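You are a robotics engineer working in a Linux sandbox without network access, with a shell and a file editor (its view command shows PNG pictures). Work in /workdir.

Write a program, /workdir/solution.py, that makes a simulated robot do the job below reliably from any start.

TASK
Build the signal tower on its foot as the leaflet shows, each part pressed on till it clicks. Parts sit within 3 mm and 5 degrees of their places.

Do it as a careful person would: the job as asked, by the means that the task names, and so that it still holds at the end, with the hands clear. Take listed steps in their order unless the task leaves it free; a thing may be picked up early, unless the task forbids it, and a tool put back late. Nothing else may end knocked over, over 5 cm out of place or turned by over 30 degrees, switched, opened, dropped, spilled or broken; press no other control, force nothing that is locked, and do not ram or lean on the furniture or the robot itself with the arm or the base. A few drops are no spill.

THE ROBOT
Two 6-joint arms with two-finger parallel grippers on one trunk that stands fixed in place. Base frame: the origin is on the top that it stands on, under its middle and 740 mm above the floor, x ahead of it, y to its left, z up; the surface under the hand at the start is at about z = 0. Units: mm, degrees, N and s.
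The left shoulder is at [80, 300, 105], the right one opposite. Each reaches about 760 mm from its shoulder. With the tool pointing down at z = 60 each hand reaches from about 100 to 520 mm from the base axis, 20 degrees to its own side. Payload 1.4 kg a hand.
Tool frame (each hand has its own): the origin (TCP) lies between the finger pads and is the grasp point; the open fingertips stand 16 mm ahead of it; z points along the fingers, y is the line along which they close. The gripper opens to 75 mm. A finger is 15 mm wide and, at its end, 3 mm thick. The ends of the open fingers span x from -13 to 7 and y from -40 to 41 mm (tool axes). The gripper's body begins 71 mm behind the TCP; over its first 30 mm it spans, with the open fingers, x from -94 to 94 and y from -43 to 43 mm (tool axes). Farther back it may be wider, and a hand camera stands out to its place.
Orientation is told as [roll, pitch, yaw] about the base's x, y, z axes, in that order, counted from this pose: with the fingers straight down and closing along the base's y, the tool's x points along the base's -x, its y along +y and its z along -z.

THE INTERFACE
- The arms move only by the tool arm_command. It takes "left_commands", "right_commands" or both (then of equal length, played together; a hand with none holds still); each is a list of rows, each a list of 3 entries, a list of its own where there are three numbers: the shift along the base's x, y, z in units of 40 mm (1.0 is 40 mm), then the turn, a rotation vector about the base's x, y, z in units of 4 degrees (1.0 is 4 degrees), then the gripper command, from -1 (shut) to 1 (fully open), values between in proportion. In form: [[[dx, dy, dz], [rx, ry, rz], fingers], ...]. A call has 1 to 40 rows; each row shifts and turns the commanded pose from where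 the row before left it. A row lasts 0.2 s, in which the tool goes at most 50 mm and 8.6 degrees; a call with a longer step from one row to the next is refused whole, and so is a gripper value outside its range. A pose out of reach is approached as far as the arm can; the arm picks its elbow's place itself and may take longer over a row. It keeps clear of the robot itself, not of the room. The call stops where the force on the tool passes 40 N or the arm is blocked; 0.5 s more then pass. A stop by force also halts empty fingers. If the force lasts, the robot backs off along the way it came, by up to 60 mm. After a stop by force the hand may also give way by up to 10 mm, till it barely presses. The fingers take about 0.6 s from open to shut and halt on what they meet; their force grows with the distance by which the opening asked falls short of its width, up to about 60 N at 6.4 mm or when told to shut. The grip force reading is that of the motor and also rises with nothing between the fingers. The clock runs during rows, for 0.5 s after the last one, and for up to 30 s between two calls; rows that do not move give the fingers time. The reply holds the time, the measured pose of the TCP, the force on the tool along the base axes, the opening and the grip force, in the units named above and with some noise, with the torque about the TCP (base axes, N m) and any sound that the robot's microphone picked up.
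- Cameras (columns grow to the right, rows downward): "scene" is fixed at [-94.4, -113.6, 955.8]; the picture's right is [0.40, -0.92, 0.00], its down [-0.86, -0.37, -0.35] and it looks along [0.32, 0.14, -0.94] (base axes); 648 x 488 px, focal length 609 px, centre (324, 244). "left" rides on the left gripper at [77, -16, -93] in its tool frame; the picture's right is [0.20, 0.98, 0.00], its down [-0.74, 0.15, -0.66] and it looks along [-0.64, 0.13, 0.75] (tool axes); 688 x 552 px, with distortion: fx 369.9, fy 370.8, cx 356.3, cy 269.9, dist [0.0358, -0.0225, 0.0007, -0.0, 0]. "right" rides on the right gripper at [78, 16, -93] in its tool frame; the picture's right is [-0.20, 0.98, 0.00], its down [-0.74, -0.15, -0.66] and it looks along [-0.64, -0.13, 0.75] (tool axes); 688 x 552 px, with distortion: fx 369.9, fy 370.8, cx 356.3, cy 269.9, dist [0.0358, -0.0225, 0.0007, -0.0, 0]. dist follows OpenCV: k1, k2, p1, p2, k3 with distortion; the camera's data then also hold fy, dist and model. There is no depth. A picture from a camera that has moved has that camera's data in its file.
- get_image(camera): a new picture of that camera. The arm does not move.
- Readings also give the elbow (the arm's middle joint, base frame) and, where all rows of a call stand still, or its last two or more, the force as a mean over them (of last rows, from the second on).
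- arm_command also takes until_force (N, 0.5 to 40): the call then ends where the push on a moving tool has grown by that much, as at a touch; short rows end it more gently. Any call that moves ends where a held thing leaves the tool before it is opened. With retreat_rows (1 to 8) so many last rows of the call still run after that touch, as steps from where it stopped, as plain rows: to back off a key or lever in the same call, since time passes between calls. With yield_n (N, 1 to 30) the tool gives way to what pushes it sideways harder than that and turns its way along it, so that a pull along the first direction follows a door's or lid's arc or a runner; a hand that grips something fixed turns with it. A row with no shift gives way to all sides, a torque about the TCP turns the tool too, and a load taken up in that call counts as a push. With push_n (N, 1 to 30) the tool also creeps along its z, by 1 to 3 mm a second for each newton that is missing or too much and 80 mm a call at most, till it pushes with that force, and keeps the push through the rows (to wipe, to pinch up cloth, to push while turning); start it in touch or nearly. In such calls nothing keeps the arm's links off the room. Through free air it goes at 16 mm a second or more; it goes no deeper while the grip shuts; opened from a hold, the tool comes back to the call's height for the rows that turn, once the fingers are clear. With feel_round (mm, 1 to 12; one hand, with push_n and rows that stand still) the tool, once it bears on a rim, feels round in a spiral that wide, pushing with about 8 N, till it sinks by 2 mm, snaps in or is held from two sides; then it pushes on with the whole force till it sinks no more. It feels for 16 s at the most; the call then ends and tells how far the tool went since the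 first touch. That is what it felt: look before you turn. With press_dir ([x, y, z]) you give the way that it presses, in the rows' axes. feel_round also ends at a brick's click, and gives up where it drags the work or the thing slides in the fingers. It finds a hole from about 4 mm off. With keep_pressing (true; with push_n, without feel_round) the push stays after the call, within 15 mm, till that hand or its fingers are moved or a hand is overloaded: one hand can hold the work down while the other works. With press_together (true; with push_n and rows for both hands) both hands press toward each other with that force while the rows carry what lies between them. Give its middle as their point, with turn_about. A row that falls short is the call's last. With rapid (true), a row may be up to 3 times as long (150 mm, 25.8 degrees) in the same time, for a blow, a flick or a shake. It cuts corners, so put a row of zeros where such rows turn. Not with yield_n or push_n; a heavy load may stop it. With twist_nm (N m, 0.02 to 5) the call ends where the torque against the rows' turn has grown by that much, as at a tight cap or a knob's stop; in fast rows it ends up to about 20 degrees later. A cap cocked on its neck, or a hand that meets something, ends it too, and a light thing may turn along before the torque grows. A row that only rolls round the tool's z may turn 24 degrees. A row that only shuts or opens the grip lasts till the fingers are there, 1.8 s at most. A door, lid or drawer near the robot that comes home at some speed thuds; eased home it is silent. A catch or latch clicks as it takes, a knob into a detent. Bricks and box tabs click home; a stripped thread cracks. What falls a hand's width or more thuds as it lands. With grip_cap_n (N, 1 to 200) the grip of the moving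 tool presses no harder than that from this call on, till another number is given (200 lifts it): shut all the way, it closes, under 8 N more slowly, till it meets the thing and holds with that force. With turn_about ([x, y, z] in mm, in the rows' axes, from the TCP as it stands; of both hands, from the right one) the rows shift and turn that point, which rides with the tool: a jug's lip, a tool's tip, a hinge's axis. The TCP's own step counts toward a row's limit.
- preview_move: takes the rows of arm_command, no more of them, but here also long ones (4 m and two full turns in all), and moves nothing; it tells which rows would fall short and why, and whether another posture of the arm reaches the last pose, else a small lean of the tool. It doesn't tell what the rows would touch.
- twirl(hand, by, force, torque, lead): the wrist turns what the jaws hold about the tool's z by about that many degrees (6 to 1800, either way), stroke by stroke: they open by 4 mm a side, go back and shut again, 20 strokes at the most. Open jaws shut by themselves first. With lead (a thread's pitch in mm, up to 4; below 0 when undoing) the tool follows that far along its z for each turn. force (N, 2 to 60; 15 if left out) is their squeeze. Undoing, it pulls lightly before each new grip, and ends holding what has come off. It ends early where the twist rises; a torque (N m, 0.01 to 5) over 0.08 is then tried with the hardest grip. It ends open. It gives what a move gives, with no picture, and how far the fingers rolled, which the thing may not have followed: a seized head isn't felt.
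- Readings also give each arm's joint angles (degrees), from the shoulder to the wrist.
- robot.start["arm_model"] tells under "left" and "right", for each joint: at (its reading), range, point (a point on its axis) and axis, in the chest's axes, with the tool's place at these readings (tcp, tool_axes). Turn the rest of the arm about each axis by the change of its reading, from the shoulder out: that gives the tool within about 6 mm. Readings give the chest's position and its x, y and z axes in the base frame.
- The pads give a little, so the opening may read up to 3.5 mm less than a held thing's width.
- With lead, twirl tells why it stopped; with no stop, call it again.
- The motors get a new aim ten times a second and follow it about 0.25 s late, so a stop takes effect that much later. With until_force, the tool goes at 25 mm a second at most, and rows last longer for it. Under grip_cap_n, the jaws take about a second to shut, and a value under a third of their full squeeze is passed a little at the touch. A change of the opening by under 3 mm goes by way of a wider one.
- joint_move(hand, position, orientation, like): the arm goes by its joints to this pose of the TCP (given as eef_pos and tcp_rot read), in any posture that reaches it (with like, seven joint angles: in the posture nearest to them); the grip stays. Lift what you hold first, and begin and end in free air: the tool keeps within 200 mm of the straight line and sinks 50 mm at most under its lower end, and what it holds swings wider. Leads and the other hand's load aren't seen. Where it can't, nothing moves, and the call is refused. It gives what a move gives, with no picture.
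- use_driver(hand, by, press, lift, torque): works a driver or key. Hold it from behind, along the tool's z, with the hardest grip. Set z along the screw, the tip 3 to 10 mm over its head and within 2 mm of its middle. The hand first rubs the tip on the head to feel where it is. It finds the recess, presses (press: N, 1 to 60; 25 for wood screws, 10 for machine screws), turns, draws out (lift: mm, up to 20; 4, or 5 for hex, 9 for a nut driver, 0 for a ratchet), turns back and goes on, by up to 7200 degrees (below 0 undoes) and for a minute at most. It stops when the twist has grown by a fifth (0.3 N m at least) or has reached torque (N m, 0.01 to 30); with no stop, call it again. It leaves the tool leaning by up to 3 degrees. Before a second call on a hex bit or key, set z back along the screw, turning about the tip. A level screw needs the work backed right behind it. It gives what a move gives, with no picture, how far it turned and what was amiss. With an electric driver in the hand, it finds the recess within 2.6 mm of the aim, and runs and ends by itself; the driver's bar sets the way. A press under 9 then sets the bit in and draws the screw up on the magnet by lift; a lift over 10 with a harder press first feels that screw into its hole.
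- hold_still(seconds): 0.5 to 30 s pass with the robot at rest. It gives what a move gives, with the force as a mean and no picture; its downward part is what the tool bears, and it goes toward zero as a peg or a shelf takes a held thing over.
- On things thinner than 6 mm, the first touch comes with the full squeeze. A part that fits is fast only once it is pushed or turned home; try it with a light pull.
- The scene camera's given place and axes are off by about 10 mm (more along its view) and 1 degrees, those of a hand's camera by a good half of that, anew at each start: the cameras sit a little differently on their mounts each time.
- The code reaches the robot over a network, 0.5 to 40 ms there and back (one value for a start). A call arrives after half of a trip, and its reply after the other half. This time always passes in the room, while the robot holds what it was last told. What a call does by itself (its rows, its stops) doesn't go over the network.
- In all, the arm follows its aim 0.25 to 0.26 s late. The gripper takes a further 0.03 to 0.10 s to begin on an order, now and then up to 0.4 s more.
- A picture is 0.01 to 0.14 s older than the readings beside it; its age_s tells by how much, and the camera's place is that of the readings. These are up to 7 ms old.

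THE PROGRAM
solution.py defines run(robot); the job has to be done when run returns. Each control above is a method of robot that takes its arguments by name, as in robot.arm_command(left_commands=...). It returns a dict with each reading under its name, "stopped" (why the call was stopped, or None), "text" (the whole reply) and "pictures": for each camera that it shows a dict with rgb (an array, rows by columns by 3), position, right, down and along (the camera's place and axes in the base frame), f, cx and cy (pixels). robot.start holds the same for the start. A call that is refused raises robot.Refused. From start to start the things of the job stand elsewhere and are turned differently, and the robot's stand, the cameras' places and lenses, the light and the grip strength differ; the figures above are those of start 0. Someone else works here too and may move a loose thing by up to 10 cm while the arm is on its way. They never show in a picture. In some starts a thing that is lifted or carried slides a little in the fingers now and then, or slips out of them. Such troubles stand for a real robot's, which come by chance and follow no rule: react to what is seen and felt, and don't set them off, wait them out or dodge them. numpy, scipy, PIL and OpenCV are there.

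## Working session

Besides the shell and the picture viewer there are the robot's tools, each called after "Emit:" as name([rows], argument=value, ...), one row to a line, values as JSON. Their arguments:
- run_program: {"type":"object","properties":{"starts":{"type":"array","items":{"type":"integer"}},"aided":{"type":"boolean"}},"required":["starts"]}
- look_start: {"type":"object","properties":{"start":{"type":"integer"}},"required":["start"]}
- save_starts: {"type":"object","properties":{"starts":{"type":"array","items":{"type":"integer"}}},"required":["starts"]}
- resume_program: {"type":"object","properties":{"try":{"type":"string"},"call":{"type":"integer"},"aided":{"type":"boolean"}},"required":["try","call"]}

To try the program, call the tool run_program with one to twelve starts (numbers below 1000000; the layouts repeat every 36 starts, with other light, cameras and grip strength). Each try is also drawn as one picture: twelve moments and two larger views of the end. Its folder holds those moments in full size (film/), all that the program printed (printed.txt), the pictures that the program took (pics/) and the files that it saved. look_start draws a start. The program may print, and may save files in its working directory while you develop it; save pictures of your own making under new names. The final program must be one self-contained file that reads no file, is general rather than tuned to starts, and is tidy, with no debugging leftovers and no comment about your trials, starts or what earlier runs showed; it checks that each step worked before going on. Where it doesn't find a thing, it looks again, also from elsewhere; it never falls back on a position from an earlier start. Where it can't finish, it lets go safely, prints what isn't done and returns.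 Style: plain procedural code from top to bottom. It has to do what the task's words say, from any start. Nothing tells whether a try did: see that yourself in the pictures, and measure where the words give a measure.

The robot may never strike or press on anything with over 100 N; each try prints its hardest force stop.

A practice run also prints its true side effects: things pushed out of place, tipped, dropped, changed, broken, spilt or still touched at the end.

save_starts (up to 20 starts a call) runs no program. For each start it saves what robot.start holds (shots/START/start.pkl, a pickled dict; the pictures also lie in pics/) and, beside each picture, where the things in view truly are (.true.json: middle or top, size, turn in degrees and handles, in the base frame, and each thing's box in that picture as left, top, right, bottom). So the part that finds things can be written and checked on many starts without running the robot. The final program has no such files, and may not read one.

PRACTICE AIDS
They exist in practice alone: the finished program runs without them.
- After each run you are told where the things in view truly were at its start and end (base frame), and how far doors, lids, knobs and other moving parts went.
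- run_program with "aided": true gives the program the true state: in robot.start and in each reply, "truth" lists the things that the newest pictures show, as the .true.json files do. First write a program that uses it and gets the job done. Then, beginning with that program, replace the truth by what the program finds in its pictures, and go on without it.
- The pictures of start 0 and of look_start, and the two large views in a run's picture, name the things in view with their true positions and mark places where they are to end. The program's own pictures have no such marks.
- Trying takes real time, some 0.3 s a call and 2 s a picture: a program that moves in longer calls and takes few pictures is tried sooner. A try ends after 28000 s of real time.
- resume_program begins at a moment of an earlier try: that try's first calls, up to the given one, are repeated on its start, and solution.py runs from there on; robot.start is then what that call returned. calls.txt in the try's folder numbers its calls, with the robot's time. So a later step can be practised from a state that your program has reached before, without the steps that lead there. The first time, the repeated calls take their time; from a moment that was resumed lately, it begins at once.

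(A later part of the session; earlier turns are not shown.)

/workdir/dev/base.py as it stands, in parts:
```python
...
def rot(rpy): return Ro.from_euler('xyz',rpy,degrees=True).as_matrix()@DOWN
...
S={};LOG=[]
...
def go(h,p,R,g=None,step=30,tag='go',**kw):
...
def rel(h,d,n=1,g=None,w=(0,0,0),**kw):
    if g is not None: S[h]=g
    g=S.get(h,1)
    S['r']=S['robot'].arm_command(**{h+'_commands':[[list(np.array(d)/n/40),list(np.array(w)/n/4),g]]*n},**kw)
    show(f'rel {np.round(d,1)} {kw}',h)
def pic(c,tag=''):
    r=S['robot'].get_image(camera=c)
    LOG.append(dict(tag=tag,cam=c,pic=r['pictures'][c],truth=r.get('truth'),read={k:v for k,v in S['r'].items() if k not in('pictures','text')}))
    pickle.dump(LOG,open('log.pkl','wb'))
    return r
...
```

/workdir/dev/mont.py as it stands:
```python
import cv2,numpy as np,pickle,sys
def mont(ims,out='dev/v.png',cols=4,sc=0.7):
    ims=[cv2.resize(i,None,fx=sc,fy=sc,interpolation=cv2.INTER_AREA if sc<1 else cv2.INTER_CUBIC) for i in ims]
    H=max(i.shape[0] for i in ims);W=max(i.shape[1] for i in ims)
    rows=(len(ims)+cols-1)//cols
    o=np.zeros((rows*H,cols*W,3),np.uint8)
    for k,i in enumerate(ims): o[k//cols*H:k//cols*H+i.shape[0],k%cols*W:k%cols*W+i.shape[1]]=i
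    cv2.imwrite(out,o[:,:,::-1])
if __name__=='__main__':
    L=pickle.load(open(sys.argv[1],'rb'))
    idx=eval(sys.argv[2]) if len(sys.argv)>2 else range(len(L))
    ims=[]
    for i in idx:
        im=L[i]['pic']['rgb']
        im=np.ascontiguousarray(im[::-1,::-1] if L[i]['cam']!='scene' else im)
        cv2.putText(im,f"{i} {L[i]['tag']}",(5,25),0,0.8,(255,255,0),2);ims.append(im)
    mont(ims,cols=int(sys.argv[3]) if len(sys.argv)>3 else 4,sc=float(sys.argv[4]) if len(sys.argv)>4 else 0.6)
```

Emit:
run_program(starts=[6], aided=true)

```text
start 6: the program ran to its end; ended at 193 s after 99 calls; force stops 0; side effects: none; picture: runs/008_start6/film.png
truly, at the start (base frame, mm): black terminal base middle [367.0, 41.0, 15.0], turned 36.0 degrees; green lamp unit middle [313.0, -193.0, 19.0], turned -72.0 degrees; green lens middle [246.0, 60.0, 19.0], turned 9.0 degrees; yellow lamp unit middle [315.0, 161.0, 19.0], turned 117.0 degrees; yellow lens middle [239.0, -276.0, 19.0], turned 159.0 degrees; red lamp unit middle [390.0, -64.0, 19.0], turned 102.0 degrees; red lens middle [146.0, -176.0, 19.0], turned 25.0 degrees; grey buzzer middle [433.0, -329.0, 14.0], turned 9.0 degrees; white top cap middle [179.0, 181.0, 9.0], turned 164.0 degrees; orange finger pin middle [320.0, 355.0, 24.0], turned -90.0 degrees; orange finger pin middle [320.0, 395.0, 24.0], turned -90.0 degrees; orange finger pin middle [320.0, 435.0, 24.0], turned -90.0 degrees; brass air fitting middle [225.0, 458.0, 20.0], turned -90.0 degrees; leaflet middle [585.0, -92.0, 133.0], turned -91.0 degrees; leaflet middle [549.0, 620.0, 133.0], turned -90.0 degrees
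truly, at the end (base frame, mm): black terminal base middle [280.0, -80.0, 41.0], turned 40.0 degrees; green lamp unit middle [280.0, -80.0, 69.0], turned -49.0 degrees; green lens middle [280.0, -80.0, 81.0], turned -10.0 degrees; yellow lamp unit middle [315.0, 161.0, 19.0], turned 117.0 degrees; yellow lens middle [239.0, -276.0, 19.0], turned 159.0 degrees; red lamp unit middle [390.0, -64.0, 19.0], turned 102.0 degrees; red lens middle [146.0, -176.0, 19.0], turned 25.0 degrees; grey buzzer middle [433.0, -329.0, 14.0], turned 9.0 degrees; white top cap middle [179.0, 181.0, 9.0], turned 164.0 degrees; orange finger pin middle [320.0, 355.0, 24.0], turned -90.0 degrees; orange finger pin middle [320.0, 395.0, 24.0], turned -90.0 degrees; orange finger pin middle [320.0, 435.0, 24.0], turned -90.0 degrees; orange finger pin middle [320.0, 475.0, 24.0], turned -90.0 degrees; brass air fitting middle [225.0, 458.0, 20.0], turned -90.0 degrees; leaflet middle [585.0, -92.0, 133.0], turned -91.0 degrees; leaflet middle [549.0, 620.0, 133.0], turned -90.0 degrees
0.84 rel [ 0.5  0.6 38.3] [-0.3 -0.8]
go [270.4 -67.1 127. ] 149.9 [269.5, -67.6, 127.3] [0.9, -18.8, 47.5] F [1.1, -0.1, 0.0] gap 48.6 49.2 
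  fix [270.4 -67.1 127. ] 150.6 [270.7, -67.1, 126.2] [0.6, -18.7, 47.3] F [-2.3, -3.7, -2.3] gap 48.6 49.8 
  fix [270.4 -67.1 127. ] 151.3 [270.2, -66.6, 126.5] [0.6, -18.7, 47.3] F [1.3, -0.8, -0.6] gap 48.6 49.8 
held [ 2.4 -2.  24.5] [-0.256  0.015 -0.967] 0.77 tower [277.4 -62.3  72.6] [-3.2 -3. ] 0.83 rel [-0.5  0.3 30. ] [0.4 0.4]
go [270.5 -67.  126.4] 152.3 [270.6, -66.3, 127.1] [0.6, -19.0, 47.3] F [1.3, 1.6, 0.9] gap 48.6 49.8 
  fix [270.5 -67.  126.4] 153.0 [270.3, -67.4, 125.8] [0.6, -19.3, 47.2] F [2.3, 2.2, 0.8] gap 48.6 50.2 
held [ 2.1 -2.  24.8] [-0.256  0.016 -0.967] 0.8 tower [278.  -62.7  72.6] [-3.2 -3. ] 0.81 rel [-0.6  0.2 29.2] [-0.1 -0.1]
home z 96.64721808802062
rel [  0   0 -21] {} 154.6 [270.3, -67.0, 107.3] [0.6, -19.6, 47.3] F [-0.5, -0.1, 0.5] gap 48.6 49.8 
rel [0 0 0] {'push_n': 10, 'feel_round': 4, 'press_dir': [0, 0, -1]} 156.6 [269.5, -68.4, 98.5] [0.6, -19.6, 47.2] F [0.0, 0.4, 2.2] gap 48.6 49.8 stopped in row 5 (right hand): it sank and bears again, or is held from two sides; the commanded pose is now the measured one the right tool went since the first touch: [-0.2, -0.4, -0.8] heard: snap stopped in row 5 (right hand): it sank and bears again, or is held from two sides; the commanded pose is now the measured one
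rel [0 0 0] {'push_n': 20, 'feel_round': 4, 'press_dir': [0, 0, -1]} 173.5 [268.7, -68.1, 98.0] [0.6, -19.6, 46.5] F [-0.1, -0.4, 8.6] gap 48.6 50.6  the right tool went since the first touch: [0.1, 0.0, 0.0]
rel [0 0 0] {'push_n': 30, 'feel_round': 4, 'press_dir': [0, 0, -1]} 190.2 [268.7, -67.8, 97.9] [0.4, -19.6, 47.1] F [-1.8, -2.5, 6.8] gap 48.2 50.2  the right tool went since the first touch: [0.1, 0.0, 0.0]
held [ 2.2 -2.  24.6] [-0.254  0.011 -0.967]
rel [0 0 0] {} 191.9 [268.1, -68.8, 95.7] [0.4, -19.4, 47.0] F [-0.2, -1.6, 0.7] gap 74.9 0.0 
rel [ 0  0 50] {} 193.3 [268.5, -68.4, 143.9] [0.4, -19.5, 47.1] F [-0.3, 0.3, -1.2] gap 74.9 0.1 
[{'name': 'black terminal base', 'centre': [280.0, -80.0, 41.0], 'size': [50.0, 50.0, 29.0], 'yaw': 40.0, 'tilt': 0, 'foot_top_z': [26.0, 55.0]}, {'name': 'green lamp unit', 'centre': [280.0, -80.0, 69.0], 'size': [50.0, 50.0, 38.0], 'yaw': -49.0, 'tilt': 0, 'foot_top_z': [50.0, 88.0]}, {'name': 'green lens', 'centre': [280.0, -80.0, 81.0], 'size': [50.0, 50.0, 37.0], 'yaw': -10.0, 'tilt': 0, 'foot_top_z': [62.0, 99.0]}]
```

```bash
cd /workdir; grep -v '^go\|  fix' runs/008_start6/printed.txt | sed 's/stopped in row [0-9]* (right hand)//g; s/the commanded pose is now the measured one//g' | cut -c1-330 | head -48; python3 -c "
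import sys,glob,cv2;sys.path.insert(0,'dev')
from mont import mont
fs=sorted(glob.glob('runs/008_start6/fit*.png'));mont([cv2.imread(fs[i])[:,:,::-1] for i in (2,5,6,8,11,12,14,17)],cols=4,sc=.72)"
```

```text
calib right [-3.1  3.2  0.7 -0.1 -0.5 -0. ] 0.42
[277.89411893 -64.65696316  31.76089484] 0.7323420074349443
seen [362.6  58.9  12. ] [-2.7 -2.6] 0.8
seen [362.5  59.4  13.3] [-2.9 -2.9] 0.79
low [ 0.3  0.4 23. ] [-0.333 -0.003 -0.943] 0.71
rel [0 0 0] {} 11.9 [355.0, 50.5, 33.8] [-0.5, -24.1, 50.0] F [-2.1, -2.9, -0.1] gap 48.2 50.4 
rel [ 0  0 70] {} 13.3 [354.0, 50.8, 100.0] [-0.5, -23.9, 50.2] F [-0.1, 0.1, -1.9] gap 48.2 50.1 
held [ 0.3 -2.1 22.5] [-0.332  0.005 -0.943] 0.69
held [ 0.6 -1.6 22.1] [-0.334  0.006 -0.942] 0.67 tower [277.1 -63.6  37.5] [-2.9 -2.9] 0.79 rel [ 1.2 -1.3 32.8] [3.  3.6]
held [ 0.3 -1.8 22.5] [-0.336  0.004 -0.942] 0.71 tower [276.9 -65.   38.1] [-3.3 -2.9] 0.79 rel [ 1.   1.1 21.8] [ 0.4 -0.4]
held [-0.  -2.  22.8] [-0.333  0.005 -0.943] 0.68 tower [275.5 -65.2  39.3] [-4.  -3.9] 0.73 rel [ 1.6 -0.5 12.7] [0.5 0.7]
held [ 0.  -2.  22.8] [-0.329  0.004 -0.944] 0.68 tower [274.4 -64.   39.3] [-3.9 -3.7] 0.74 rel [ 0.9 -1.3 13.6] [-0.1  0.1]
home z 59.89610822275599
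rel [0 0 0] {'push_n': 10, 'feel_round': 4, 'press_dir': [0, 0, -1]} 24.4 [266.3, -69.7, 59.9] [-0.1, -24.7, 46.6] F [1.2, 1.5, 2.9] gap 48.2 50.0 : it sank and bears again, or is held from two sides;  the right tool went since the first touch: [0.1, 0.5, -0.5] heard: snap : it sank and bears again, or is held from two sides; 
rel [0 0 0] {'push_n': 20, 'feel_round': 4, 'press_dir': [0, 0, -1]} 41.4 [266.1, -69.5, 57.0] [-0.8, -25.8, 48.3] F [0.0, 1.2, 10.3] gap 48.2 50.1  the right tool went since the first touch: [0.3, 0.0, -2.7]
rel [0 0 0] {'push_n': 30, 'feel_round': 4, 'press_dir': [0, 0, -1]} 58.1 [267.1, -73.4, 55.5] [0.2, -30.6, 53.2] F [-1.1, 7.1, 7.0] gap 48.2 49.6  the right tool went since the first touch: [0.8, -1.1, -2.9]
held [-1.  -2.3 18.8] [-0.342  0.013 -0.94 ]
rel [0 0 0] {} 60.1 [268.4, -71.9, 56.6] [-0.2, -31.0, 53.7] F [0.2, -0.4, 0.7] gap 74.9 0.1  right hand out of reach, approached as far as the arm can: row 1 (row 1: the arm can't take that pose from this posture; short by 0.0 mm and 5.0 degrees)
rel [ 0  0 50] {} 61.4 [256.0, -87.9, 95.7] [-0.3, -31.0, 53.4] F [-0.9, 0.5, -1.8] gap 74.9 0.0 
[{'name': 'black terminal base', 'centre': [280.0, -80.0, 41.0], 'size': [50.0, 50.0, 29.0], 'yaw': 40.0, 'tilt': 0, 'foot_top_z': [26.0, 55.0]}]
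seen [ 314.9 -185.9   10.2] [-5.1 -0.9] 0.85
seen [ 313.6 -183.5   12.9] [-5.3 -1. ] 0.86
low [-1.5 -0.6 18.7] [-0.337 -0.004 -0.941] 0.77
rel [0 0 0] {} 69.0 [301.1, -187.2, 29.2] [-1.8, -25.2, 25.3] F [-0.2, -1.4, 4.3] gap 47.9 49.8 
rel [ 0  0 70] {} 70.3 [300.4, -187.8, 99.1] [-1.8, -25.1, 25.2] F [0.7, 0.4, -1.5] gap 47.9 50.1 
held [-2.6 -1.6 19.3] [-0.34  -0.004 -0.94 ] 0.66
held [-2.3 -1.2 18.8] [-0.34  -0.002 -0.94 ] 0.76 tower [277.6 -62.6  61.8] [-2.7 -2.7] 0.78 rel [-4.1 -1.3 37.8] [3.4 2.3]
held [-2.  -1.5 18.6] [-0.343 -0.002 -0.939] 0.72 tower [275.8 -64.2  63. ] [-3.  -2.5] 0.75 rel [ 1.3  1.  15.5] [ 0.4 -0.1]
held [-1.6 -1.5 18.5] [-0.346 -0.003 -0.938] 0.73 tower [274.6 -64.3  63.3] [-3.  -2.6] 0.85 rel [ 0.6 -1.   8.9] [0.3 0.3]
held [-1.7 -1.2 19.1] [-0.343 -0.002 -0.939] 0.73 tower [274.5 -64.5  63.4] [-2.9 -2.7] 0.83 rel [0.1 0.4 8.7] [-0.6 -0.3]
home z 80.03669498101931
rel [0 0 0] {'push_n': 10, 'feel_round': 4, 'press_dir': [0, 0, -1]} 96.8 [266.6, -71.1, 78.6] [-1.1, -25.8, 48.6] F [-2.0, -1.7, 8.3] gap 47.9 49.6  the right tool went since the first touch: [-0.4, 0.0, -1.1] heard: snap, pop
rel [0 0 0] {'push_n': 20, 'feel_round': 4, 'press_dir': [0, 0, -1]} 113.6 [265.5, -69.6, 78.9] [-1.7, -26.0, 49.8] F [-0.2, -0.2, 11.6] gap 47.9 49.6  the right tool went since the first touch: [0.0, 0.3, 0.1]
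rel [0 0 0] {'push_n': 30, 'feel_round': 4, 'press_dir': [0, 0, -1]} 130.3 [265.1, -68.8, 79.1] [-1.9, -25.8, 49.0] F [0.2, -2.5, 10.1] gap 47.9 49.8  the right tool went since the first touch: [-0.3, 0.4, 0.1]
held [-1.6 -1.8 18.9] [-0.367 -0.003 -0.93 ]
rel [0 0 0] {} 132.0 [261.8, -70.0, 75.0] [-1.3, -24.9, 48.4] F [2.0, 1.2, 0.4] gap 74.9 0.2 
rel [ 0  0 50] {} 133.3 [261.9, -67.9, 124.0] [-0.9, -25.1, 49.1] F [-0.4, -1.2, -1.2] gap 74.9 0.1 
[{'name': 'black terminal base', 'centre': [280.0, -80.0, 41.0], 'size': [50.0, 50.0, 29.0], 'yaw': 40.0, 'tilt': 0, 'foot_top_z': [26.0, 55.0]}, {'name': 'green lamp unit', 'centre': [280.0, -80.0, 69.0], 'size': [50.0, 50.0, 38.0], 'yaw': -49.0, 'tilt': 0, 'foot_top_z': [50.0, 88.0]}]
seen [235.6  80.   12.2] [-1.  -1.5] 0.66
seen [234.8  80.9  15.2] [ 0.5 -0.3] 0.63
low [ 3.7 -1.4 24.3] [-0.305  0.007 -0.952] 0.63
rel [0 0 0] {} 141.8 [231.9, 74.2, 37.9] [0.9, -20.0, 65.4] F [0.2, 1.4, 1.7] gap 48.6 49.8 
rel [ 0  0 70] {} 143.1 [232.2, 72.9, 105.8] [0.9, -19.8, 65.4] F [0.2, 0.4, -1.7] gap 48.6 49.1 
held [ 2.1 -1.7 24.9] [-0.246  0.016 -0.969] 0.74
held [ 2.2 -2.1 24.5] [-0.256  0.018 -0.967] 0.78 tower [278.6 -61.   73.6] [-3.2 -3.4] 0.87 rel [-0.7 -3.2 56.2] [-1.2  1.2]
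held [ 2.5 -2.  24.5] [-0.249  0.02  -0.968] 0.82 tower [277.7 -62.2  73. ] [-3.4 -2.9] 0.84 rel [ 0.5  0.6 38.3] [-0.3 -0.8]
held [ 2.4 -2.  24.5] [-0.256  0.015 -0.967] 0.77 tower [277.4 -62.3  72.6] [-3.2 -3. ] 0.83 rel [-0.5  0.3 30. ] [0.4 0.4]
held [ 2.1 -2.  24.8] [-0.256  0.016 -0.967] 0.8 tower [278.  -62.7  72.6] [-3.2 -3. ] 0.81 rel [-0.6  0.2 29.2] [-0.1 -0.1]
```

View /workdir/dev/v.png

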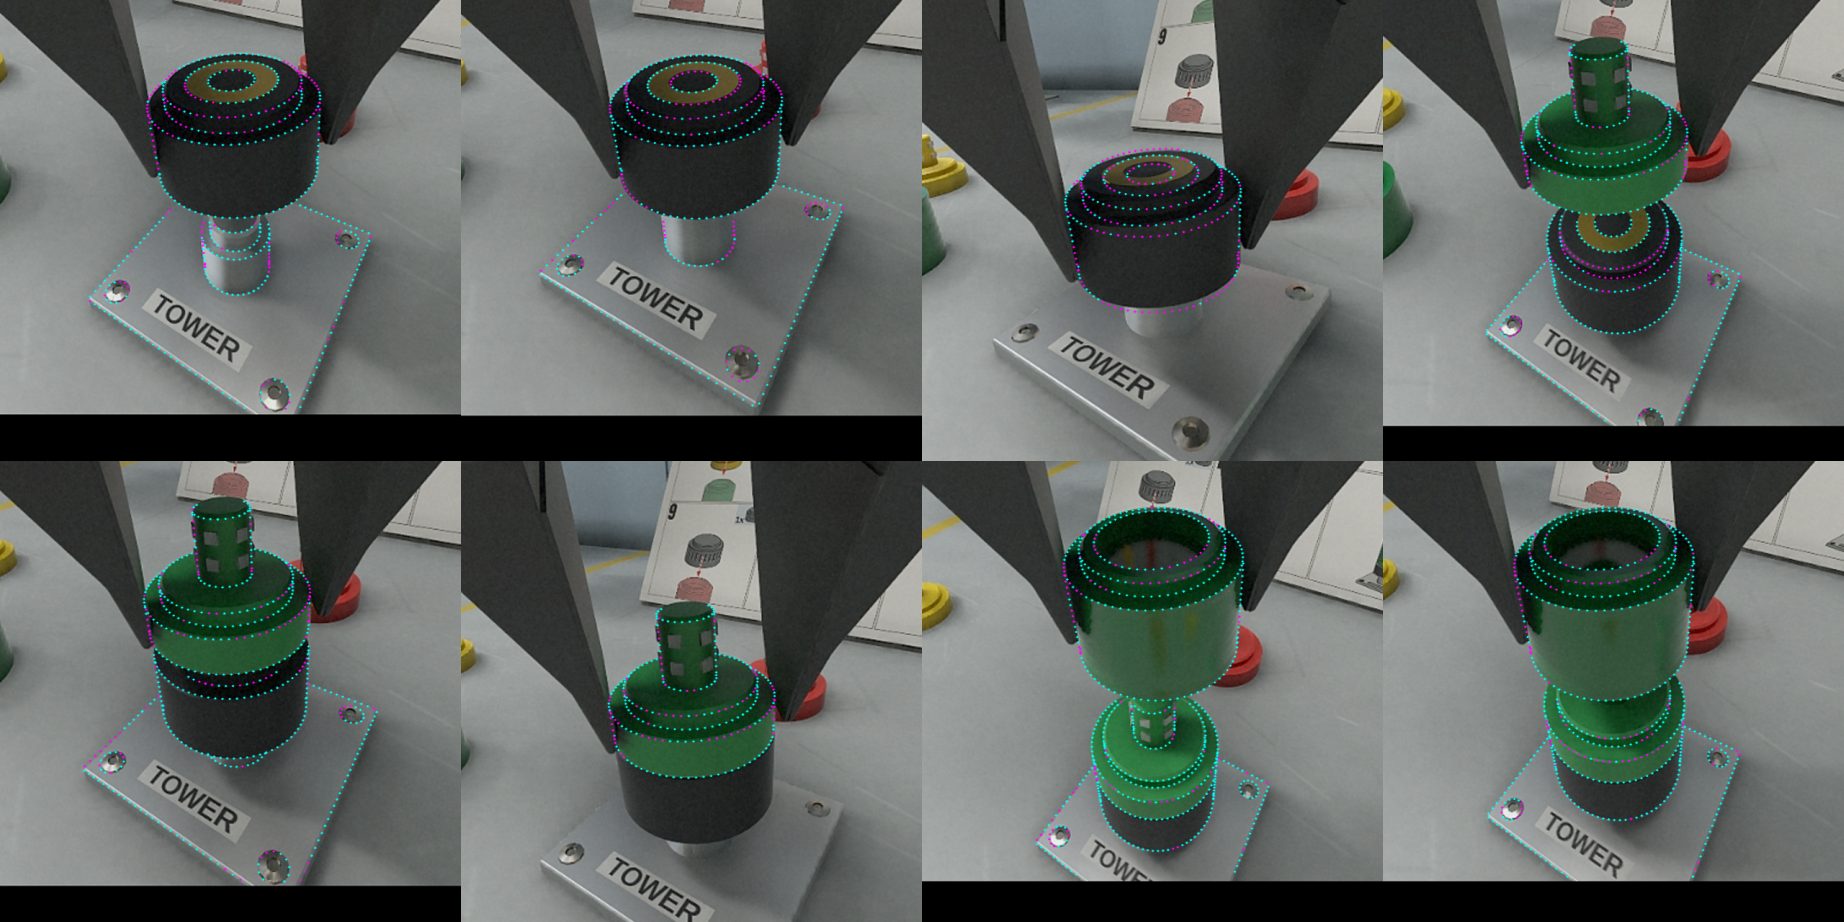

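```bash
cd /workdir; sed -n 52,66p runs/008_start6/calls.txt; cat dev/base.py - > solution.py <<'E'
def run(robot):
    S['robot']=robot;S['r']=robot.start;h='right';S[h]=-1
    for i in range(12):
        rel(h,[0,0,-2],2)
        if 'heard' in S['r']['text']: break
    rel(h,[0,0,-2],2)
    t=pic(h)['truth'];print([x for x in t if 'green lamp' in x['name']])
    for i in range(22):
        rel(h,[0,0,2],2)
        if 'heard' in S['r']['text']: break
    t=pic(h)['truth'];print([x for x in t if 'green lamp' in x['name'] or 'black' in x['name']])
E
```

```text
52 76.3 s arm_command
53 76.3 s get_image
54 77.3 s arm_command
55 77.4 s get_image
56 78.3 s arm_command
57 79.1 s arm_command
58 79.1 s get_image
59 96.8 s arm_command
60 113.6 s arm_command
61 130.3 s arm_command
62 130.3 s get_image
63 132.0 s arm_command
64 133.3 s arm_command
65 133.4 s get_image
66 134.9 s arm_command
```

Emit:
resume_program(try="runs/008_start6", call=58, aided=true)

```text
start 6: the program ran to its end; ended at 106 s after 31 calls; force stops 0; side effects: st green lamp is still touched; picture: runs/009_start6/film.png
truly, at the start (base frame, mm): black terminal base middle [367.0, 41.0, 15.0], turned 36.0 degrees; green lamp unit middle [313.0, -193.0, 19.0], turned -72.0 degrees; green lens middle [246.0, 60.0, 19.0], turned 9.0 degrees; yellow lamp unit middle [315.0, 161.0, 19.0], turned 117.0 degrees; yellow lens middle [239.0, -276.0, 19.0], turned 159.0 degrees; red lamp unit middle [390.0, -64.0, 19.0], turned 102.0 degrees; red lens middle [146.0, -176.0, 19.0], turned 25.0 degrees; grey buzzer middle [433.0, -329.0, 14.0], turned 9.0 degrees; white top cap middle [179.0, 181.0, 9.0], turned 164.0 degrees; orange finger pin middle [320.0, 355.0, 24.0],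 turned -90.0 degrees; orange finger pin middle [320.0, 395.0, 24.0], turned -90.0 degrees; orange finger pin middle [320.0, 435.0, 24.0], turned -90.0 degrees; brass air fitting middle [225.0, 458.0, 20.0], turned -90.0 degrees; leaflet middle [585.0, -92.0, 133.0], turned -91.0 degrees; leaflet middle [549.0, 620.0, 133.0], turned -90.0 degrees
truly, at the end (base frame, mm): black terminal base middle [281.0, -79.0, 78.0], turned 40.0 degrees; green lamp unit middle [281.0, -79.0, 107.0], turned -48.0 degrees; green lens middle [246.0, 60.0, 19.0], turned 9.0 degrees; yellow lamp unit middle [315.0, 161.0, 19.0], turned 117.0 degrees; yellow lens middle [239.0, -276.0, 19.0], turned 159.0 degrees; red lamp unit middle [390.0, -64.0, 19.0], turned 102.0 degrees; red lens middle [146.0, -176.0, 19.0], turned 25.0 degrees; grey buzzer middle [433.0, -329.0, 14.0], turned 9.0 degrees; white top cap middle [179.0, 181.0, 9.0], turned 164.0 degrees; orange finger pin middle [320.0, 355.0, 24.0], turned -90.0 degrees; orange finger pin middle [320.0, 395.0, 24.0], turned -90.0 degrees; orange finger pin middle [320.0, 435.0, 24.0], turned -90.0 degrees; orange finger pin middle [320.0, 475.0, 24.0], turned -90.0 degrees; brass air fitting middle [225.0, 458.0, 20.0], turned -90.0 degrees; leaflet middle [585.0, -92.0, 133.0], turned -91.0 degrees; leaflet middle [549.0, 620.0, 133.0], turned -90.0 degrees
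ize': [50.0, 50.0, 38.0], 'yaw': -48.0, 'tilt': 0, 'foot_top_z': [50.0, 88.0]}]
rel [0 0 2] {} 86.7 [266.5, -70.8, 78.8] [-0.9, -24.7, 48.8] F [-2.2, -1.6, 7.2] gap 47.9 49.6 
rel [0 0 2] {} 87.6 [266.5, -70.6, 79.1] [-0.9, -24.8, 48.8] F [-1.2, -1.4, 3.4] gap 47.9 49.2 
rel [0 0 2] {} 88.5 [266.7, -70.2, 80.4] [-0.9, -24.8, 48.8] F [-2.2, -1.7, 0.5] gap 47.9 49.6 
rel [0 0 2] {} 89.5 [267.0, -70.3, 82.0] [-0.9, -24.7, 48.8] F [-1.6, -1.4, -2.4] gap 47.9 50.3 
rel [0 0 2] {} 90.4 [267.1, -70.1, 83.3] [-0.9, -24.6, 48.8] F [-1.7, -1.5, -1.6] gap 47.9 49.6 
rel [0 0 2] {} 91.3 [267.2, -70.4, 85.2] [-0.9, -24.6, 48.7] F [-0.2, 0.6, -2.4] gap 47.9 48.8 
rel [0 0 2] {} 92.3 [267.8, -69.5, 87.0] [-0.9, -24.7, 48.8] F [-0.2, 0.4, -2.1] gap 47.9 50.0 
rel [0 0 2] {} 93.2 [267.6, -69.8, 89.2] [-0.9, -24.7, 48.8] F [0.1, -0.1, -1.9] gap 47.9 49.5 
rel [0 0 2] {} 94.1 [267.6, -69.6, 91.4] [-0.9, -24.7, 48.8] F [-0.4, 0.8, -0.8] gap 47.9 49.8 
rel [0 0 2] {} 95.1 [267.7, -70.0, 93.6] [-0.9, -24.6, 48.7] F [0.8, 0.8, -1.9] gap 47.9 49.6 
rel [0 0 2] {} 96.0 [267.5, -69.4, 95.2] [-0.9, -24.7, 48.8] F [-0.4, 0.2, -2.2] gap 47.9 49.2 
rel [0 0 2] {} 97.0 [267.1, -70.0, 97.0] [-0.9, -24.6, 48.8] F [-0.3, 0.1, -1.9] gap 47.9 49.8 
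rel [0 0 2] {} 97.9 [267.5, -69.9, 99.7] [-0.9, -24.7, 48.8] F [-1.6, -0.2, -1.6] gap 47.9 49.4 
rel [0 0 2] {} 98.8 [267.1, -69.4, 101.9] [-0.9, -24.7, 48.8] F [0.1, -0.4, -2.0] gap 47.9 49.3 
rel [0 0 2] {} 99.8 [267.0, -69.0, 104.1] [-0.9, -24.7, 48.9] F [0.3, -1.1, -2.8] gap 47.9 49.8 
rel [0 0 2] {} 100.7 [267.2, -69.9, 105.7] [-0.9, -24.6, 48.8] F [0.1, 0.4, -2.3] gap 47.9 50.1 
rel [0 0 2] {} 101.6 [266.7, -69.9, 106.6] [-0.9, -24.6, 48.9] F [0.7, -0.4, -1.8] gap 47.9 49.6 
rel [0 0 2] {} 102.6 [267.0, -69.7, 109.5] [-0.9, -24.6, 48.8] F [0.5, -0.1, -1.5] gap 47.9 50.1 
rel [0 0 2] {} 103.5 [267.7, -69.2, 112.6] [-0.9, -24.8, 48.8] F [-1.0, -0.3, -1.8] gap 47.9 49.9 
rel [0 0 2] {} 104.5 [267.5, -69.5, 113.7] [-0.9, -24.7, 48.8] F [-0.1, -0.6, -1.4] gap 47.9 49.4 
rel [0 0 2] {} 105.4 [267.4, -70.1, 115.6] [-0.8, -24.6, 48.8] F [0.7, 0.3, -2.6] gap 47.9 49.7 
rel [0 0 2] {} 106.3 [267.2, -69.5, 117.5] [-0.9, -24.7, 48.9] F [0.6, -0.5, -1.7] gap 47.9 50.1 
[{'name': 'black terminal base', 'centre': [281.0, -79.0, 78.0], 'size': [50.0, 50.0, 29.0], 'yaw': 40.0, 'tilt': 0, 'foot_top_z': [64.0, 93.0]}, {'name': 'green lamp unit', 'centre': [281.0, -79.0, 107.0], 'size': [50.0, 50.0, 38.0], 'yaw': -48.0, 'tilt': 0, 'foot_top_z': [88.0, 126.0]}]
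```

```bash
cd /workdir; head -12 runs/009_start6/printed.txt | cut -c1-250; grep -n "heard" runs/008_start6/printed.txt | cut -c1-60; sed -n 14,36p runs/008_start6/calls.txt
```

```text
rel [ 0  0 -2] {} 80.0 [267.0, -70.8, 87.1] [-0.8, -24.7, 48.8] F [1.0, 1.2, 0.0] gap 47.9 49.4 
rel [ 0  0 -2] {} 81.0 [265.9, -70.2, 85.1] [-0.7, -24.7, 48.8] F [1.3, 0.9, 0.9] gap 47.9 50.0 
rel [ 0  0 -2] {} 81.9 [266.1, -70.2, 83.7] [-0.7, -24.7, 48.8] F [0.2, 0.5, 0.8] gap 47.9 50.1 
rel [ 0  0 -2] {} 82.9 [266.6, -70.6, 81.0] [-0.7, -24.6, 48.7] F [-1.7, -2.1, -1.0] gap 47.9 49.5 
rel [ 0  0 -2] {} 83.8 [266.0, -70.0, 80.5] [-0.7, -24.6, 48.8] F [-0.1, 0.0, 1.4] gap 47.9 49.6 
rel [ 0  0 -2] {} 84.7 [266.4, -70.6, 78.9] [-0.8, -24.6, 48.8] F [0.1, -0.2, 8.0] gap 47.9 49.6  heard: snap, pop
rel [ 0  0 -2] {} 85.7 [265.9, -70.3, 78.6] [-0.9, -24.7, 48.9] F [-1.4, -3.3, 8.0] gap 47.9 50.0 
[{'name': 'green lamp unit', 'centre': [280.0, -80.0, 69.0], 'size': [50.0, 50.0, 38.0], 'yaw': -48.0, 'tilt': 0, 'foot_top_z': [50.0, 88.0]}]
rel [0 0 2] {} 86.7 [266.5, -70.8, 78.8] [-0.9, -24.7, 48.8] F [-2.2, -1.6, 7.2] gap 47.9 49.6 
rel [0 0 2] {} 87.6 [266.5, -70.6, 79.1] [-0.9, -24.8, 48.8] F [-1.2, -1.4, 3.4] gap 47.9 49.2 
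rel [0 0 2] {} 88.5 [266.7, -70.2, 80.4] [-0.9, -24.8, 48.8] F [-2.2, -1.7, 0.5] gap 47.9 49.6 
rel [0 0 2] {} 89.5 [267.0, -70.3, 82.0] [-0.9, -24.7, 48.8] F [-1.6, -1.4, -2.4] gap 47.9 50.3 
31:rel [0 0 0] {'push_n': 10, 'feel_round': 4, 'press_dir': 
62:rel [0 0 0] {'push_n': 10, 'feel_round': 4, 'press_dir': 
97:rel [0 0 0] {'push_n': 10, 'feel_round': 4, 'press_dir': 
14 13.3 s arm_command
15 13.3 s get_image
16 14.2 s arm_command
17 15.7 s arm_command
18 15.8 s get_image
19 17.0 s arm_command
20 17.8 s arm_command
21 18.5 s arm_command
22 18.5 s get_image
23 19.4 s arm_command
24 20.2 s arm_command
25 20.9 s arm_command
26 20.9 s get_image
27 21.9 s arm_command
28 21.9 s get_image
29 24.4 s arm_command
30 41.4 s arm_command
31 58.1 s arm_command
32 58.1 s get_image
33 60.1 s arm_command
34 61.4 s arm_command
35 61.4 s get_image
36 63.2 s arm_command
```

```bash
cd /workdir; cat >> dev/base.py <<'E'
def show(tag,h):
    r=S['r']
    extra=[l[:90] for l in r['text'].split('\n') if not l.startswith(('left_','right_','chest','time_s','stopped')) and 'joints allow' not in l]
    print(tag,r[h+'_eef_pos'],r[h+'_tcp_rot'],'F',r[h+'_force'],'g',r[h+'_finger_gap'],(r['stopped'] or '')[-90:-45],*extra)
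def heard(): return 'heard' in S['r']['text']
def tr(h,*names):
    print([(x['name'][:9],x['centre'][:2],x['foot_top_z'][0],x['tilt']) for x in pic(h)['truth'] if any(n in x['name'] for n in names)])
E
cat dev/base.py - > solution.py <<'E'
def run(robot):
    S['robot']=robot;S['r']=robot.start;h='right';S[h]=-1
    for i in range(14):
        rel(h,[0,0,2],2)
        if heard(): break
    tr(h,'black')
    for i in range(16):
        rel(h,[0,0,-2],2)
        if heard(): break
    for i in range(10):
        rel(h,[2,2,0],2)
        if heard(): break
    tr(h,'black')
E
```

```text
(no output)
```

Emit:
resume_program(try="runs/008_start6", call=29, aided=true)

```text
start 6: the program ran to its end; ended at 38 s after 16 calls; force stops 0; side effects: st cup is still touched; picture: runs/010_start6/film.png
truly, at the start (base frame, mm): black terminal base middle [367.0, 41.0, 15.0], turned 36.0 degrees; green lamp unit middle [313.0, -193.0, 19.0], turned -72.0 degrees; green lens middle [246.0, 60.0, 19.0], turned 9.0 degrees; yellow lamp unit middle [315.0, 161.0, 19.0], turned 117.0 degrees; yellow lens middle [239.0, -276.0, 19.0], turned 159.0 degrees; red lamp unit middle [390.0, -64.0, 19.0], turned 102.0 degrees; red lens middle [146.0, -176.0, 19.0], turned 25.0 degrees; grey buzzer middle [433.0, -329.0, 14.0], turned 9.0 degrees; white top cap middle [179.0, 181.0, 9.0], turned 164.0 degrees; orange finger pin middle [320.0, 355.0, 24.0], turned -90.0 degrees; orange finger pin middle [320.0, 395.0, 24.0], turned -90.0 degrees; orange finger pin middle [320.0, 435.0, 24.0], turned -90.0 degrees; brass air fitting middle [225.0, 458.0, 20.0], turned -90.0 degrees; leaflet middle [585.0, -92.0, 133.0], turned -91.0 degrees; leaflet middle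 [549.0, 620.0, 133.0], turned -90.0 degrees
truly, at the end (base frame, mm): black terminal base middle [280.0, -80.0, 41.0], turned 32.0 degrees; green lamp unit middle [313.0, -193.0, 19.0], turned -72.0 degrees; green lens middle [246.0, 60.0, 19.0], turned 9.0 degrees; yellow lamp unit middle [315.0, 161.0, 19.0], turned 117.0 degrees; yellow lens middle [239.0, -276.0, 19.0], turned 159.0 degrees; red lamp unit middle [390.0, -64.0, 19.0], turned 102.0 degrees; red lens middle [146.0, -176.0, 19.0], turned 25.0 degrees; grey buzzer middle [433.0, -329.0, 14.0], turned 9.0 degrees; white top cap middle [179.0, 181.0, 9.0], turned 164.0 degrees; orange finger pin middle [320.0, 355.0, 24.0], turned -90.0 degrees; orange finger pin middle [320.0, 395.0, 24.0], turned -90.0 degrees; orange finger pin middle [320.0, 435.0, 24.0], turned -90.0 degrees; brass air fitting middle [225.0, 458.0, 20.0], turned -90.0 degrees; leaflet middle [585.0, -92.0, 133.0], turned -91.0 degrees; leaflet middle [549.0, 620.0, 133.0], turned -90.0 degrees
rel [0 0 2] {} [266.6, -69.8, 60.4] [-0.1, -24.7, 46.6] F [1.5, 1.6, -1.8] g 48.2 
rel [0 0 2] {} [266.4, -69.5, 60.7] [-0.1, -24.8, 46.6] F [-1.2, -1.3, -4.5] g 48.2  heard: pop
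[('black ter', [280.0, -80.0], 27.0, 0)]
rel [ 0  0 -2] {} [266.0, -69.9, 61.2] [-0.1, -24.6, 46.6] F [1.2, -0.2, 0.2] g 48.2 
rel [ 0  0 -2] {} [266.1, -69.7, 59.8] [-0.1, -24.7, 46.6] F [0.5, 0.0, 0.9] g 48.2  heard: snap
rel [2 2 0] {} [266.6, -69.8, 59.6] [-0.1, -24.4, 46.6] F [-3.3, -3.8, 0.9] g 48.2 
rel [2 2 0] {} [266.6, -69.8, 59.3] [-0.2, -23.9, 46.6] F [-3.9, -5.8, 4.4] g 48.2 
rel [2 2 0] {} [266.7, -69.6, 59.2] [-0.2, -23.1, 46.7] F [-3.4, -5.2, 5.4] g 48.2 
rel [2 2 0] {} [266.9, -69.6, 58.9] [-0.2, -22.7, 46.7] F [-5.3, -5.3, 6.8] g 48.2 
rel [2 2 0] {} [267.6, -69.5, 58.9] [-0.2, -22.0, 46.7] F [-5.5, -6.4, 6.6] g 48.2 
rel [2 2 0] {} [267.6, -69.2, 58.6] [-0.2, -21.2, 46.7] F [-5.8, -7.3, 8.7] g 48.2 
rel [2 2 0] {} [267.8, -69.3, 58.4] [-0.2, -20.9, 46.7] F [-6.3, -7.1, 10.0] g 48.2 
rel [2 2 0] {} [268.3, -69.5, 58.1] [-0.3, -20.1, 46.7] F [-6.8, -7.4, 9.7] g 48.2 
rel [2 2 0] {} [268.5, -69.4, 57.8] [-0.3, -19.6, 46.7] F [-7.5, -8.9, 12.5] g 48.2 
rel [2 2 0] {} [269.0, -69.5, 57.5] [-0.3, -18.9, 46.6] F [-7.7, -9.5, 14.2] g 48.2 
[('black ter', [280.0, -80.0], 26.0, 0)]
```

```bash
cd /workdir; cat runs/010_start6/printed.txt | cut -c1-200 | head -24
```

```text
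rel [0 0 2] {} [266.6, -69.8, 60.4] [-0.1, -24.7, 46.6] F [1.5, 1.6, -1.8] g 48.2 
rel [0 0 2] {} [266.4, -69.5, 60.7] [-0.1, -24.8, 46.6] F [-1.2, -1.3, -4.5] g 48.2  heard: pop
[('black ter', [280.0, -80.0], 27.0, 0)]
rel [ 0  0 -2] {} [266.0, -69.9, 61.2] [-0.1, -24.6, 46.6] F [1.2, -0.2, 0.2] g 48.2 
rel [ 0  0 -2] {} [266.1, -69.7, 59.8] [-0.1, -24.7, 46.6] F [0.5, 0.0, 0.9] g 48.2  heard: snap
rel [2 2 0] {} [266.6, -69.8, 59.6] [-0.1, -24.4, 46.6] F [-3.3, -3.8, 0.9] g 48.2 
rel [2 2 0] {} [266.6, -69.8, 59.3] [-0.2, -23.9, 46.6] F [-3.9, -5.8, 4.4] g 48.2 
rel [2 2 0] {} [266.7, -69.6, 59.2] [-0.2, -23.1, 46.7] F [-3.4, -5.2, 5.4] g 48.2 
rel [2 2 0] {} [266.9, -69.6, 58.9] [-0.2, -22.7, 46.7] F [-5.3, -5.3, 6.8] g 48.2 
rel [2 2 0] {} [267.6, -69.5, 58.9] [-0.2, -22.0, 46.7] F [-5.5, -6.4, 6.6] g 48.2 
rel [2 2 0] {} [267.6, -69.2, 58.6] [-0.2, -21.2, 46.7] F [-5.8, -7.3, 8.7] g 48.2 
rel [2 2 0] {} [267.8, -69.3, 58.4] [-0.2, -20.9, 46.7] F [-6.3, -7.1, 10.0] g 48.2 
rel [2 2 0] {} [268.3, -69.5, 58.1] [-0.3, -20.1, 46.7] F [-6.8, -7.4, 9.7] g 48.2 
rel [2 2 0] {} [268.5, -69.4, 57.8] [-0.3, -19.6, 46.7] F [-7.5, -8.9, 12.5] g 48.2 
rel [2 2 0] {} [269.0, -69.5, 57.5] [-0.3, -18.9, 46.6] F [-7.7, -9.5, 14.2] g 48.2 
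[('black ter', [280.0, -80.0], 26.0, 0)]
```

```bash
cd /workdir; cat dev/base.py - > solution.py <<'E'
def run(robot):
    S['robot']=robot;S['r']=robot.start;h='right';S[h]=-1
    rel(h,[0,0,-5],3)
    tr(h,'green lamp')
    rel(h,[0,0,0],3,0.7)
    tr(h,'green lamp')
    rel(h,[0,0,45],3)
    rel(h,[0,0,0],3,-0.9)
    rel(h,[0,0,-5],2);pic(h)
    for i in range(14):
        rel(h,[0,0,-1.5],2)
        if heard(): break
    tr(h,'green lamp','black')
    rel(h,[0,0,-2],2)
    rel(h,[0,0,-2],2)
    rel(h,[0,0,15],2)
    rel(h,[0,0,0],3,0.8)
    go(h,[266.4,-70.6,79],rot([-0.8,-24.6,48.8]))
    rel(h,[0,0,0],5,-1,grip_cap_n=15)
    for i in range(6):
        rel(h,[0,0,2],2)
    tr(h,'green lamp','black')
E
```

```text
(no output)
```

Emit:
resume_program(try="runs/008_start6", call=58, aided=true)

```text
start 6: the program ran to its end; ended at 108 s after 31 calls; force stops 0; side effects: st green lamp is still touched; picture: runs/011_start6/film.png
truly, at the start (base frame, mm): black terminal base middle [367.0, 41.0, 15.0], turned 36.0 degrees; green lamp unit middle [313.0, -193.0, 19.0], turned -72.0 degrees; green lens middle [246.0, 60.0, 19.0], turned 9.0 degrees; yellow lamp unit middle [315.0, 161.0, 19.0], turned 117.0 degrees; yellow lens middle [239.0, -276.0, 19.0], turned 159.0 degrees; red lamp unit middle [390.0, -64.0, 19.0], turned 102.0 degrees; red lens middle [146.0, -176.0, 19.0], turned 25.0 degrees; grey buzzer middle [433.0, -329.0, 14.0], turned 9.0 degrees; white top cap middle [179.0, 181.0, 9.0], turned 164.0 degrees; orange finger pin middle [320.0, 355.0, 24.0], turned -90.0 degrees; orange finger pin middle [320.0, 395.0, 24.0], turned -90.0 degrees; orange finger pin middle [320.0, 435.0, 24.0], turned -90.0 degrees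; brass air fitting middle [225.0, 458.0, 20.0], turned -90.0 degrees; leaflet middle [585.0, -92.0, 133.0], turned -91.0 degrees; leaflet middle [549.0, 620.0, 133.0], turned -90.0 degrees
truly, at the end (base frame, mm): black terminal base middle [279.0, -81.0, 50.0], turned 40.0 degrees; green lamp unit middle [279.0, -80.0, 79.0], turned -48.0 degrees; green lens middle [246.0, 60.0, 19.0], turned 9.0 degrees; yellow lamp unit middle [315.0, 161.0, 19.0], turned 117.0 degrees; yellow lens middle [239.0, -276.0, 19.0], turned 159.0 degrees; red lamp unit middle [390.0, -64.0, 19.0], turned 102.0 degrees; red lens middle [146.0, -176.0, 19.0], turned 25.0 degrees; grey buzzer middle [433.0, -329.0, 14.0], turned 9.0 degrees; white top cap middle [179.0, 181.0, 9.0], turned 164.0 degrees; orange finger pin middle [320.0, 355.0, 24.0], turned -90.0 degrees; orange finger pin middle [320.0, 395.0, 24.0], turned -90.0 degrees; orange finger pin middle [320.0, 435.0, 24.0], turned -90.0 degrees; orange finger pin middle [320.0, 475.0, 24.0], turned -90.0 degrees; brass air fitting middle [225.0, 458.0, 20.0], turned -90.0 degrees; leaflet middle [585.0, -92.0, 133.0], turned -91.0 degrees; leaflet middle [549.0, 620.0, 133.0], turned -90.0 degrees
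 [0.4, 0.2, 1.0] g 47.9 
[('green lam', [280.0, -80.0], 55.0, 1)]
rel [0 0 0] {} [267.2, -70.2, 84.3] [-0.7, -24.7, 48.7] F [-2.0, -1.3, -1.1] g 64.1 
[('green lam', [280.0, -80.0], 51.0, 0)]
rel [ 0  0 45] {} [267.7, -69.5, 128.7] [-0.7, -24.8, 48.9] F [0.2, 0.1, -1.7] g 64.1 
rel [0 0 0] {} [267.6, -69.2, 129.2] [-0.7, -24.9, 48.9] F [1.0, -0.3, -1.2] g 3.2 
rel [ 0  0 -5] {} [266.1, -70.6, 124.1] [-0.7, -24.5, 48.9] F [1.1, 1.6, 1.1] g 3.2 
rel [ 0.   0.  -1.5] {} [266.3, -70.4, 122.6] [-0.7, -24.5, 48.9] F [0.9, 0.9, 0.9] g 3.2 
rel [ 0.   0.  -1.5] {} [266.3, -69.7, 121.4] [-0.7, -24.7, 48.9] F [0.8, -0.6, 0.4] g 3.2 
rel [ 0.   0.  -1.5] {} [266.4, -70.2, 119.0] [-0.7, -24.6, 48.9] F [0.3, 0.8, 0.5] g 3.2 
rel [ 0.   0.  -1.5] {} [266.6, -70.0, 117.2] [-0.7, -24.7, 48.9] F [0.6, -0.1, 0.3] g 3.2 
rel [ 0.   0.  -1.5] {} [266.3, -70.9, 116.0] [-0.7, -24.5, 48.8] F [1.5, 1.2, 1.8] g 3.2 
rel [ 0.   0.  -1.5] {} [266.3, -70.6, 114.3] [-0.7, -24.6, 48.8] F [-0.7, 0.4, 1.9] g 3.2 
rel [ 0.   0.  -1.5] {} [266.5, -70.5, 113.6] [-0.7, -24.7, 48.8] F [-0.8, 0.0, 1.8] g 3.2 
rel [ 0.   0.  -1.5] {} [266.4, -70.1, 112.0] [-0.7, -24.7, 48.9] F [0.6, -0.5, 2.7] g 3.2 
rel [ 0.   0.  -1.5] {} [266.4, -70.1, 111.0] [-0.7, -24.8, 48.9] F [0.6, 0.4, 5.6] g 3.2  heard: snap
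[('black ter', [280.0, -80.0], 26.0, 0), ('green lam', [280.0, -80.0], 50.0, 0)]
rel [ 0  0 -2] {} [266.6, -70.3, 110.6] [-0.7, -24.8, 48.8] F [-0.2, -0.3, 9.4] g 3.2 
rel [ 0  0 -2] {} [266.6, -70.5, 110.2] [-0.7, -25.1, 48.9] F [-1.0, -2.4, 14.3] g 3.2 
rel [ 0  0 15] {} [267.4, -69.0, 120.7] [-0.7, -25.1, 48.9] F [-1.4, -1.4, -1.6] g 3.2 
rel [0 0 0] {} [267.6, -68.6, 121.1] [-0.8, -25.0, 48.9] F [-0.8, -1.7, -0.9] g 68.0 
go [266.4 -70.6  79. ] [266.1, -72.1, 79.5] [-0.7, -24.5, 48.6] F [-0.6, 0.3, 1.8] g 68.0 
rel [0 0 0] {'grip_cap_n': 15} [266.3, -71.9, 78.8] [-0.9, -24.3, 48.6] F [1.2, -0.8, 1.1] g 48.2 
rel [0 0 2] {} [266.1, -71.5, 80.0] [-0.9, -24.3, 48.7] F [0.3, -0.2, -0.7] g 48.2  heard: pop
rel [0 0 2] {} [265.9, -70.8, 81.8] [-0.9, -24.3, 48.8] F [-1.0, -2.2, -2.2] g 48.2 
rel [0 0 2] {} [265.6, -71.1, 83.3] [-0.9, -24.2, 48.8] F [-0.2, -0.6, -2.2] g 48.2 
rel [0 0 2] {} [265.4, -71.2, 84.1] [-0.9, -24.2, 48.8] F [1.2, 0.0, -2.4] g 48.2 
rel [0 0 2] {} [266.1, -71.3, 86.7] [-0.9, -24.2, 48.7] F [0.4, -0.6, -2.4] g 48.2 
rel [0 0 2] {} [265.4, -71.8, 88.8] [-0.9, -24.1, 48.8] F [0.5, 0.6, -2.8] g 48.2 
[('black ter', [279.0, -81.0], 36.0, 0), ('green lam', [279.0, -80.0], 60.0, 0)]
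```

Emit:
save_starts(starts=[36,37,38,39,40,41,42,43,44,45,46,47,48,49,50,51,52,53,54,55])

```text
shots/36: start.pkl, pics/000_scene.true.json, pics/000_right.true.json, pics/000_left.true.json
shots/37: start.pkl, pics/000_scene.true.json, pics/000_right.true.json, pics/000_left.true.json
shots/38: start.pkl, pics/000_scene.true.json, pics/000_right.true.json, pics/000_left.true.json
shots/39: start.pkl, pics/000_scene.true.json, pics/000_right.true.json, pics/000_left.true.json
shots/40: start.pkl, pics/000_scene.true.json, pics/000_right.true.json, pics/000_left.true.json
shots/41: start.pkl, pics/000_scene.true.json, pics/000_right.true.json, pics/000_left.true.json
shots/42: start.pkl, pics/000_scene.true.json, pics/000_right.true.json, pics/000_left.true.json
shots/43: start.pkl, pics/000_scene.true.json, pics/000_right.true.json, pics/000_left.true.json
shots/44: start.pkl, pics/000_scene.true.json, pics/000_right.true.json, pics/000_left.true.json
shots/45: start.pkl, pics/000_scene.true.json, pics/000_right.true.json, pics/000_left.true.json
shots/46: start.pkl, pics/000_scene.true.json, pics/000_right.true.json, pics/000_left.true.json
shots/47: start.pkl, pics/000_scene.true.json, pics/000_right.true.json, pics/000_left.true.json
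shots/48: start.pkl, pics/000_scene.true.json, pics/000_right.true.json, pics/000_left.true.json
shots/49: start.pkl, pics/000_scene.true.json, pics/000_right.true.json, pics/000_left.true.json
shots/50: start.pkl, pics/000_scene.true.json, pics/000_right.true.json, pics/000_left.true.json
shots/51: start.pkl, pics/000_scene.true.json, pics/000_right.true.json, pics/000_left.true.json
shots/52: start.pkl, pics/000_scene.true.json, pics/000_right.true.json, pics/000_left.true.json
shots/53: start.pkl, pics/000_scene.true.json, pics/000_right.true.json, pics/000_left.true.json
shots/54: start.pkl, pics/000_scene.true.json, pics/000_right.true.json, pics/000_left.true.json
shots/55: start.pkl, pics/000_scene.true.json, pics/000_right.true.json, pics/000_left.true.json
```

Emit:
save_starts(starts=[56,57,58,59,60,61,62,63,64,65,66,67,68,69,70,71,79,90,103,105])

```text
shots/56: start.pkl, pics/000_scene.true.json, pics/000_right.true.json, pics/000_left.true.json
shots/57: start.pkl, pics/000_scene.true.json, pics/000_right.true.json, pics/000_left.true.json
shots/58: start.pkl, pics/000_scene.true.json, pics/000_right.true.json, pics/000_left.true.json
shots/59: start.pkl, pics/000_scene.true.json, pics/000_right.true.json, pics/000_left.true.json
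shots/60: start.pkl, pics/000_scene.true.json, pics/000_right.true.json, pics/000_left.true.json
shots/61: start.pkl, pics/000_scene.true.json, pics/000_right.true.json, pics/000_left.true.json
shots/62: start.pkl, pics/000_scene.true.json, pics/000_right.true.json, pics/000_left.true.json
shots/63: start.pkl, pics/000_scene.true.json, pics/000_right.true.json, pics/000_left.true.json
shots/64: start.pkl, pics/000_scene.true.json, pics/000_right.true.json, pics/000_left.true.json
shots/65: start.pkl, pics/000_scene.true.json, pics/000_right.true.json, pics/000_left.true.json
shots/66: start.pkl, pics/000_scene.true.json, pics/000_right.true.json, pics/000_left.true.json
shots/67: start.pkl, pics/000_scene.true.json, pics/000_right.true.json, pics/000_left.true.json
shots/68: start.pkl, pics/000_scene.true.json, pics/000_right.true.json, pics/000_left.true.json
shots/69: start.pkl, pics/000_scene.true.json, pics/000_right.true.json, pics/000_left.true.json
shots/70: start.pkl, pics/000_scene.true.json, pics/000_right.true.json, pics/000_left.true.json
shots/71: start.pkl, pics/000_scene.true.json, pics/000_right.true.json, pics/000_left.true.json
shots/79: start.pkl, pics/000_scene.true.json, pics/000_right.true.json, pics/000_left.true.json
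shots/90: start.pkl, pics/000_scene.true.json, pics/000_right.true.json, pics/000_left.true.json
shots/103: start.pkl, pics/000_scene.true.json, pics/000_right.true.json, pics/000_left.true.json
shots/105: start.pkl, pics/000_scene.true.json, pics/000_right.true.json, pics/000_left.true.json
```

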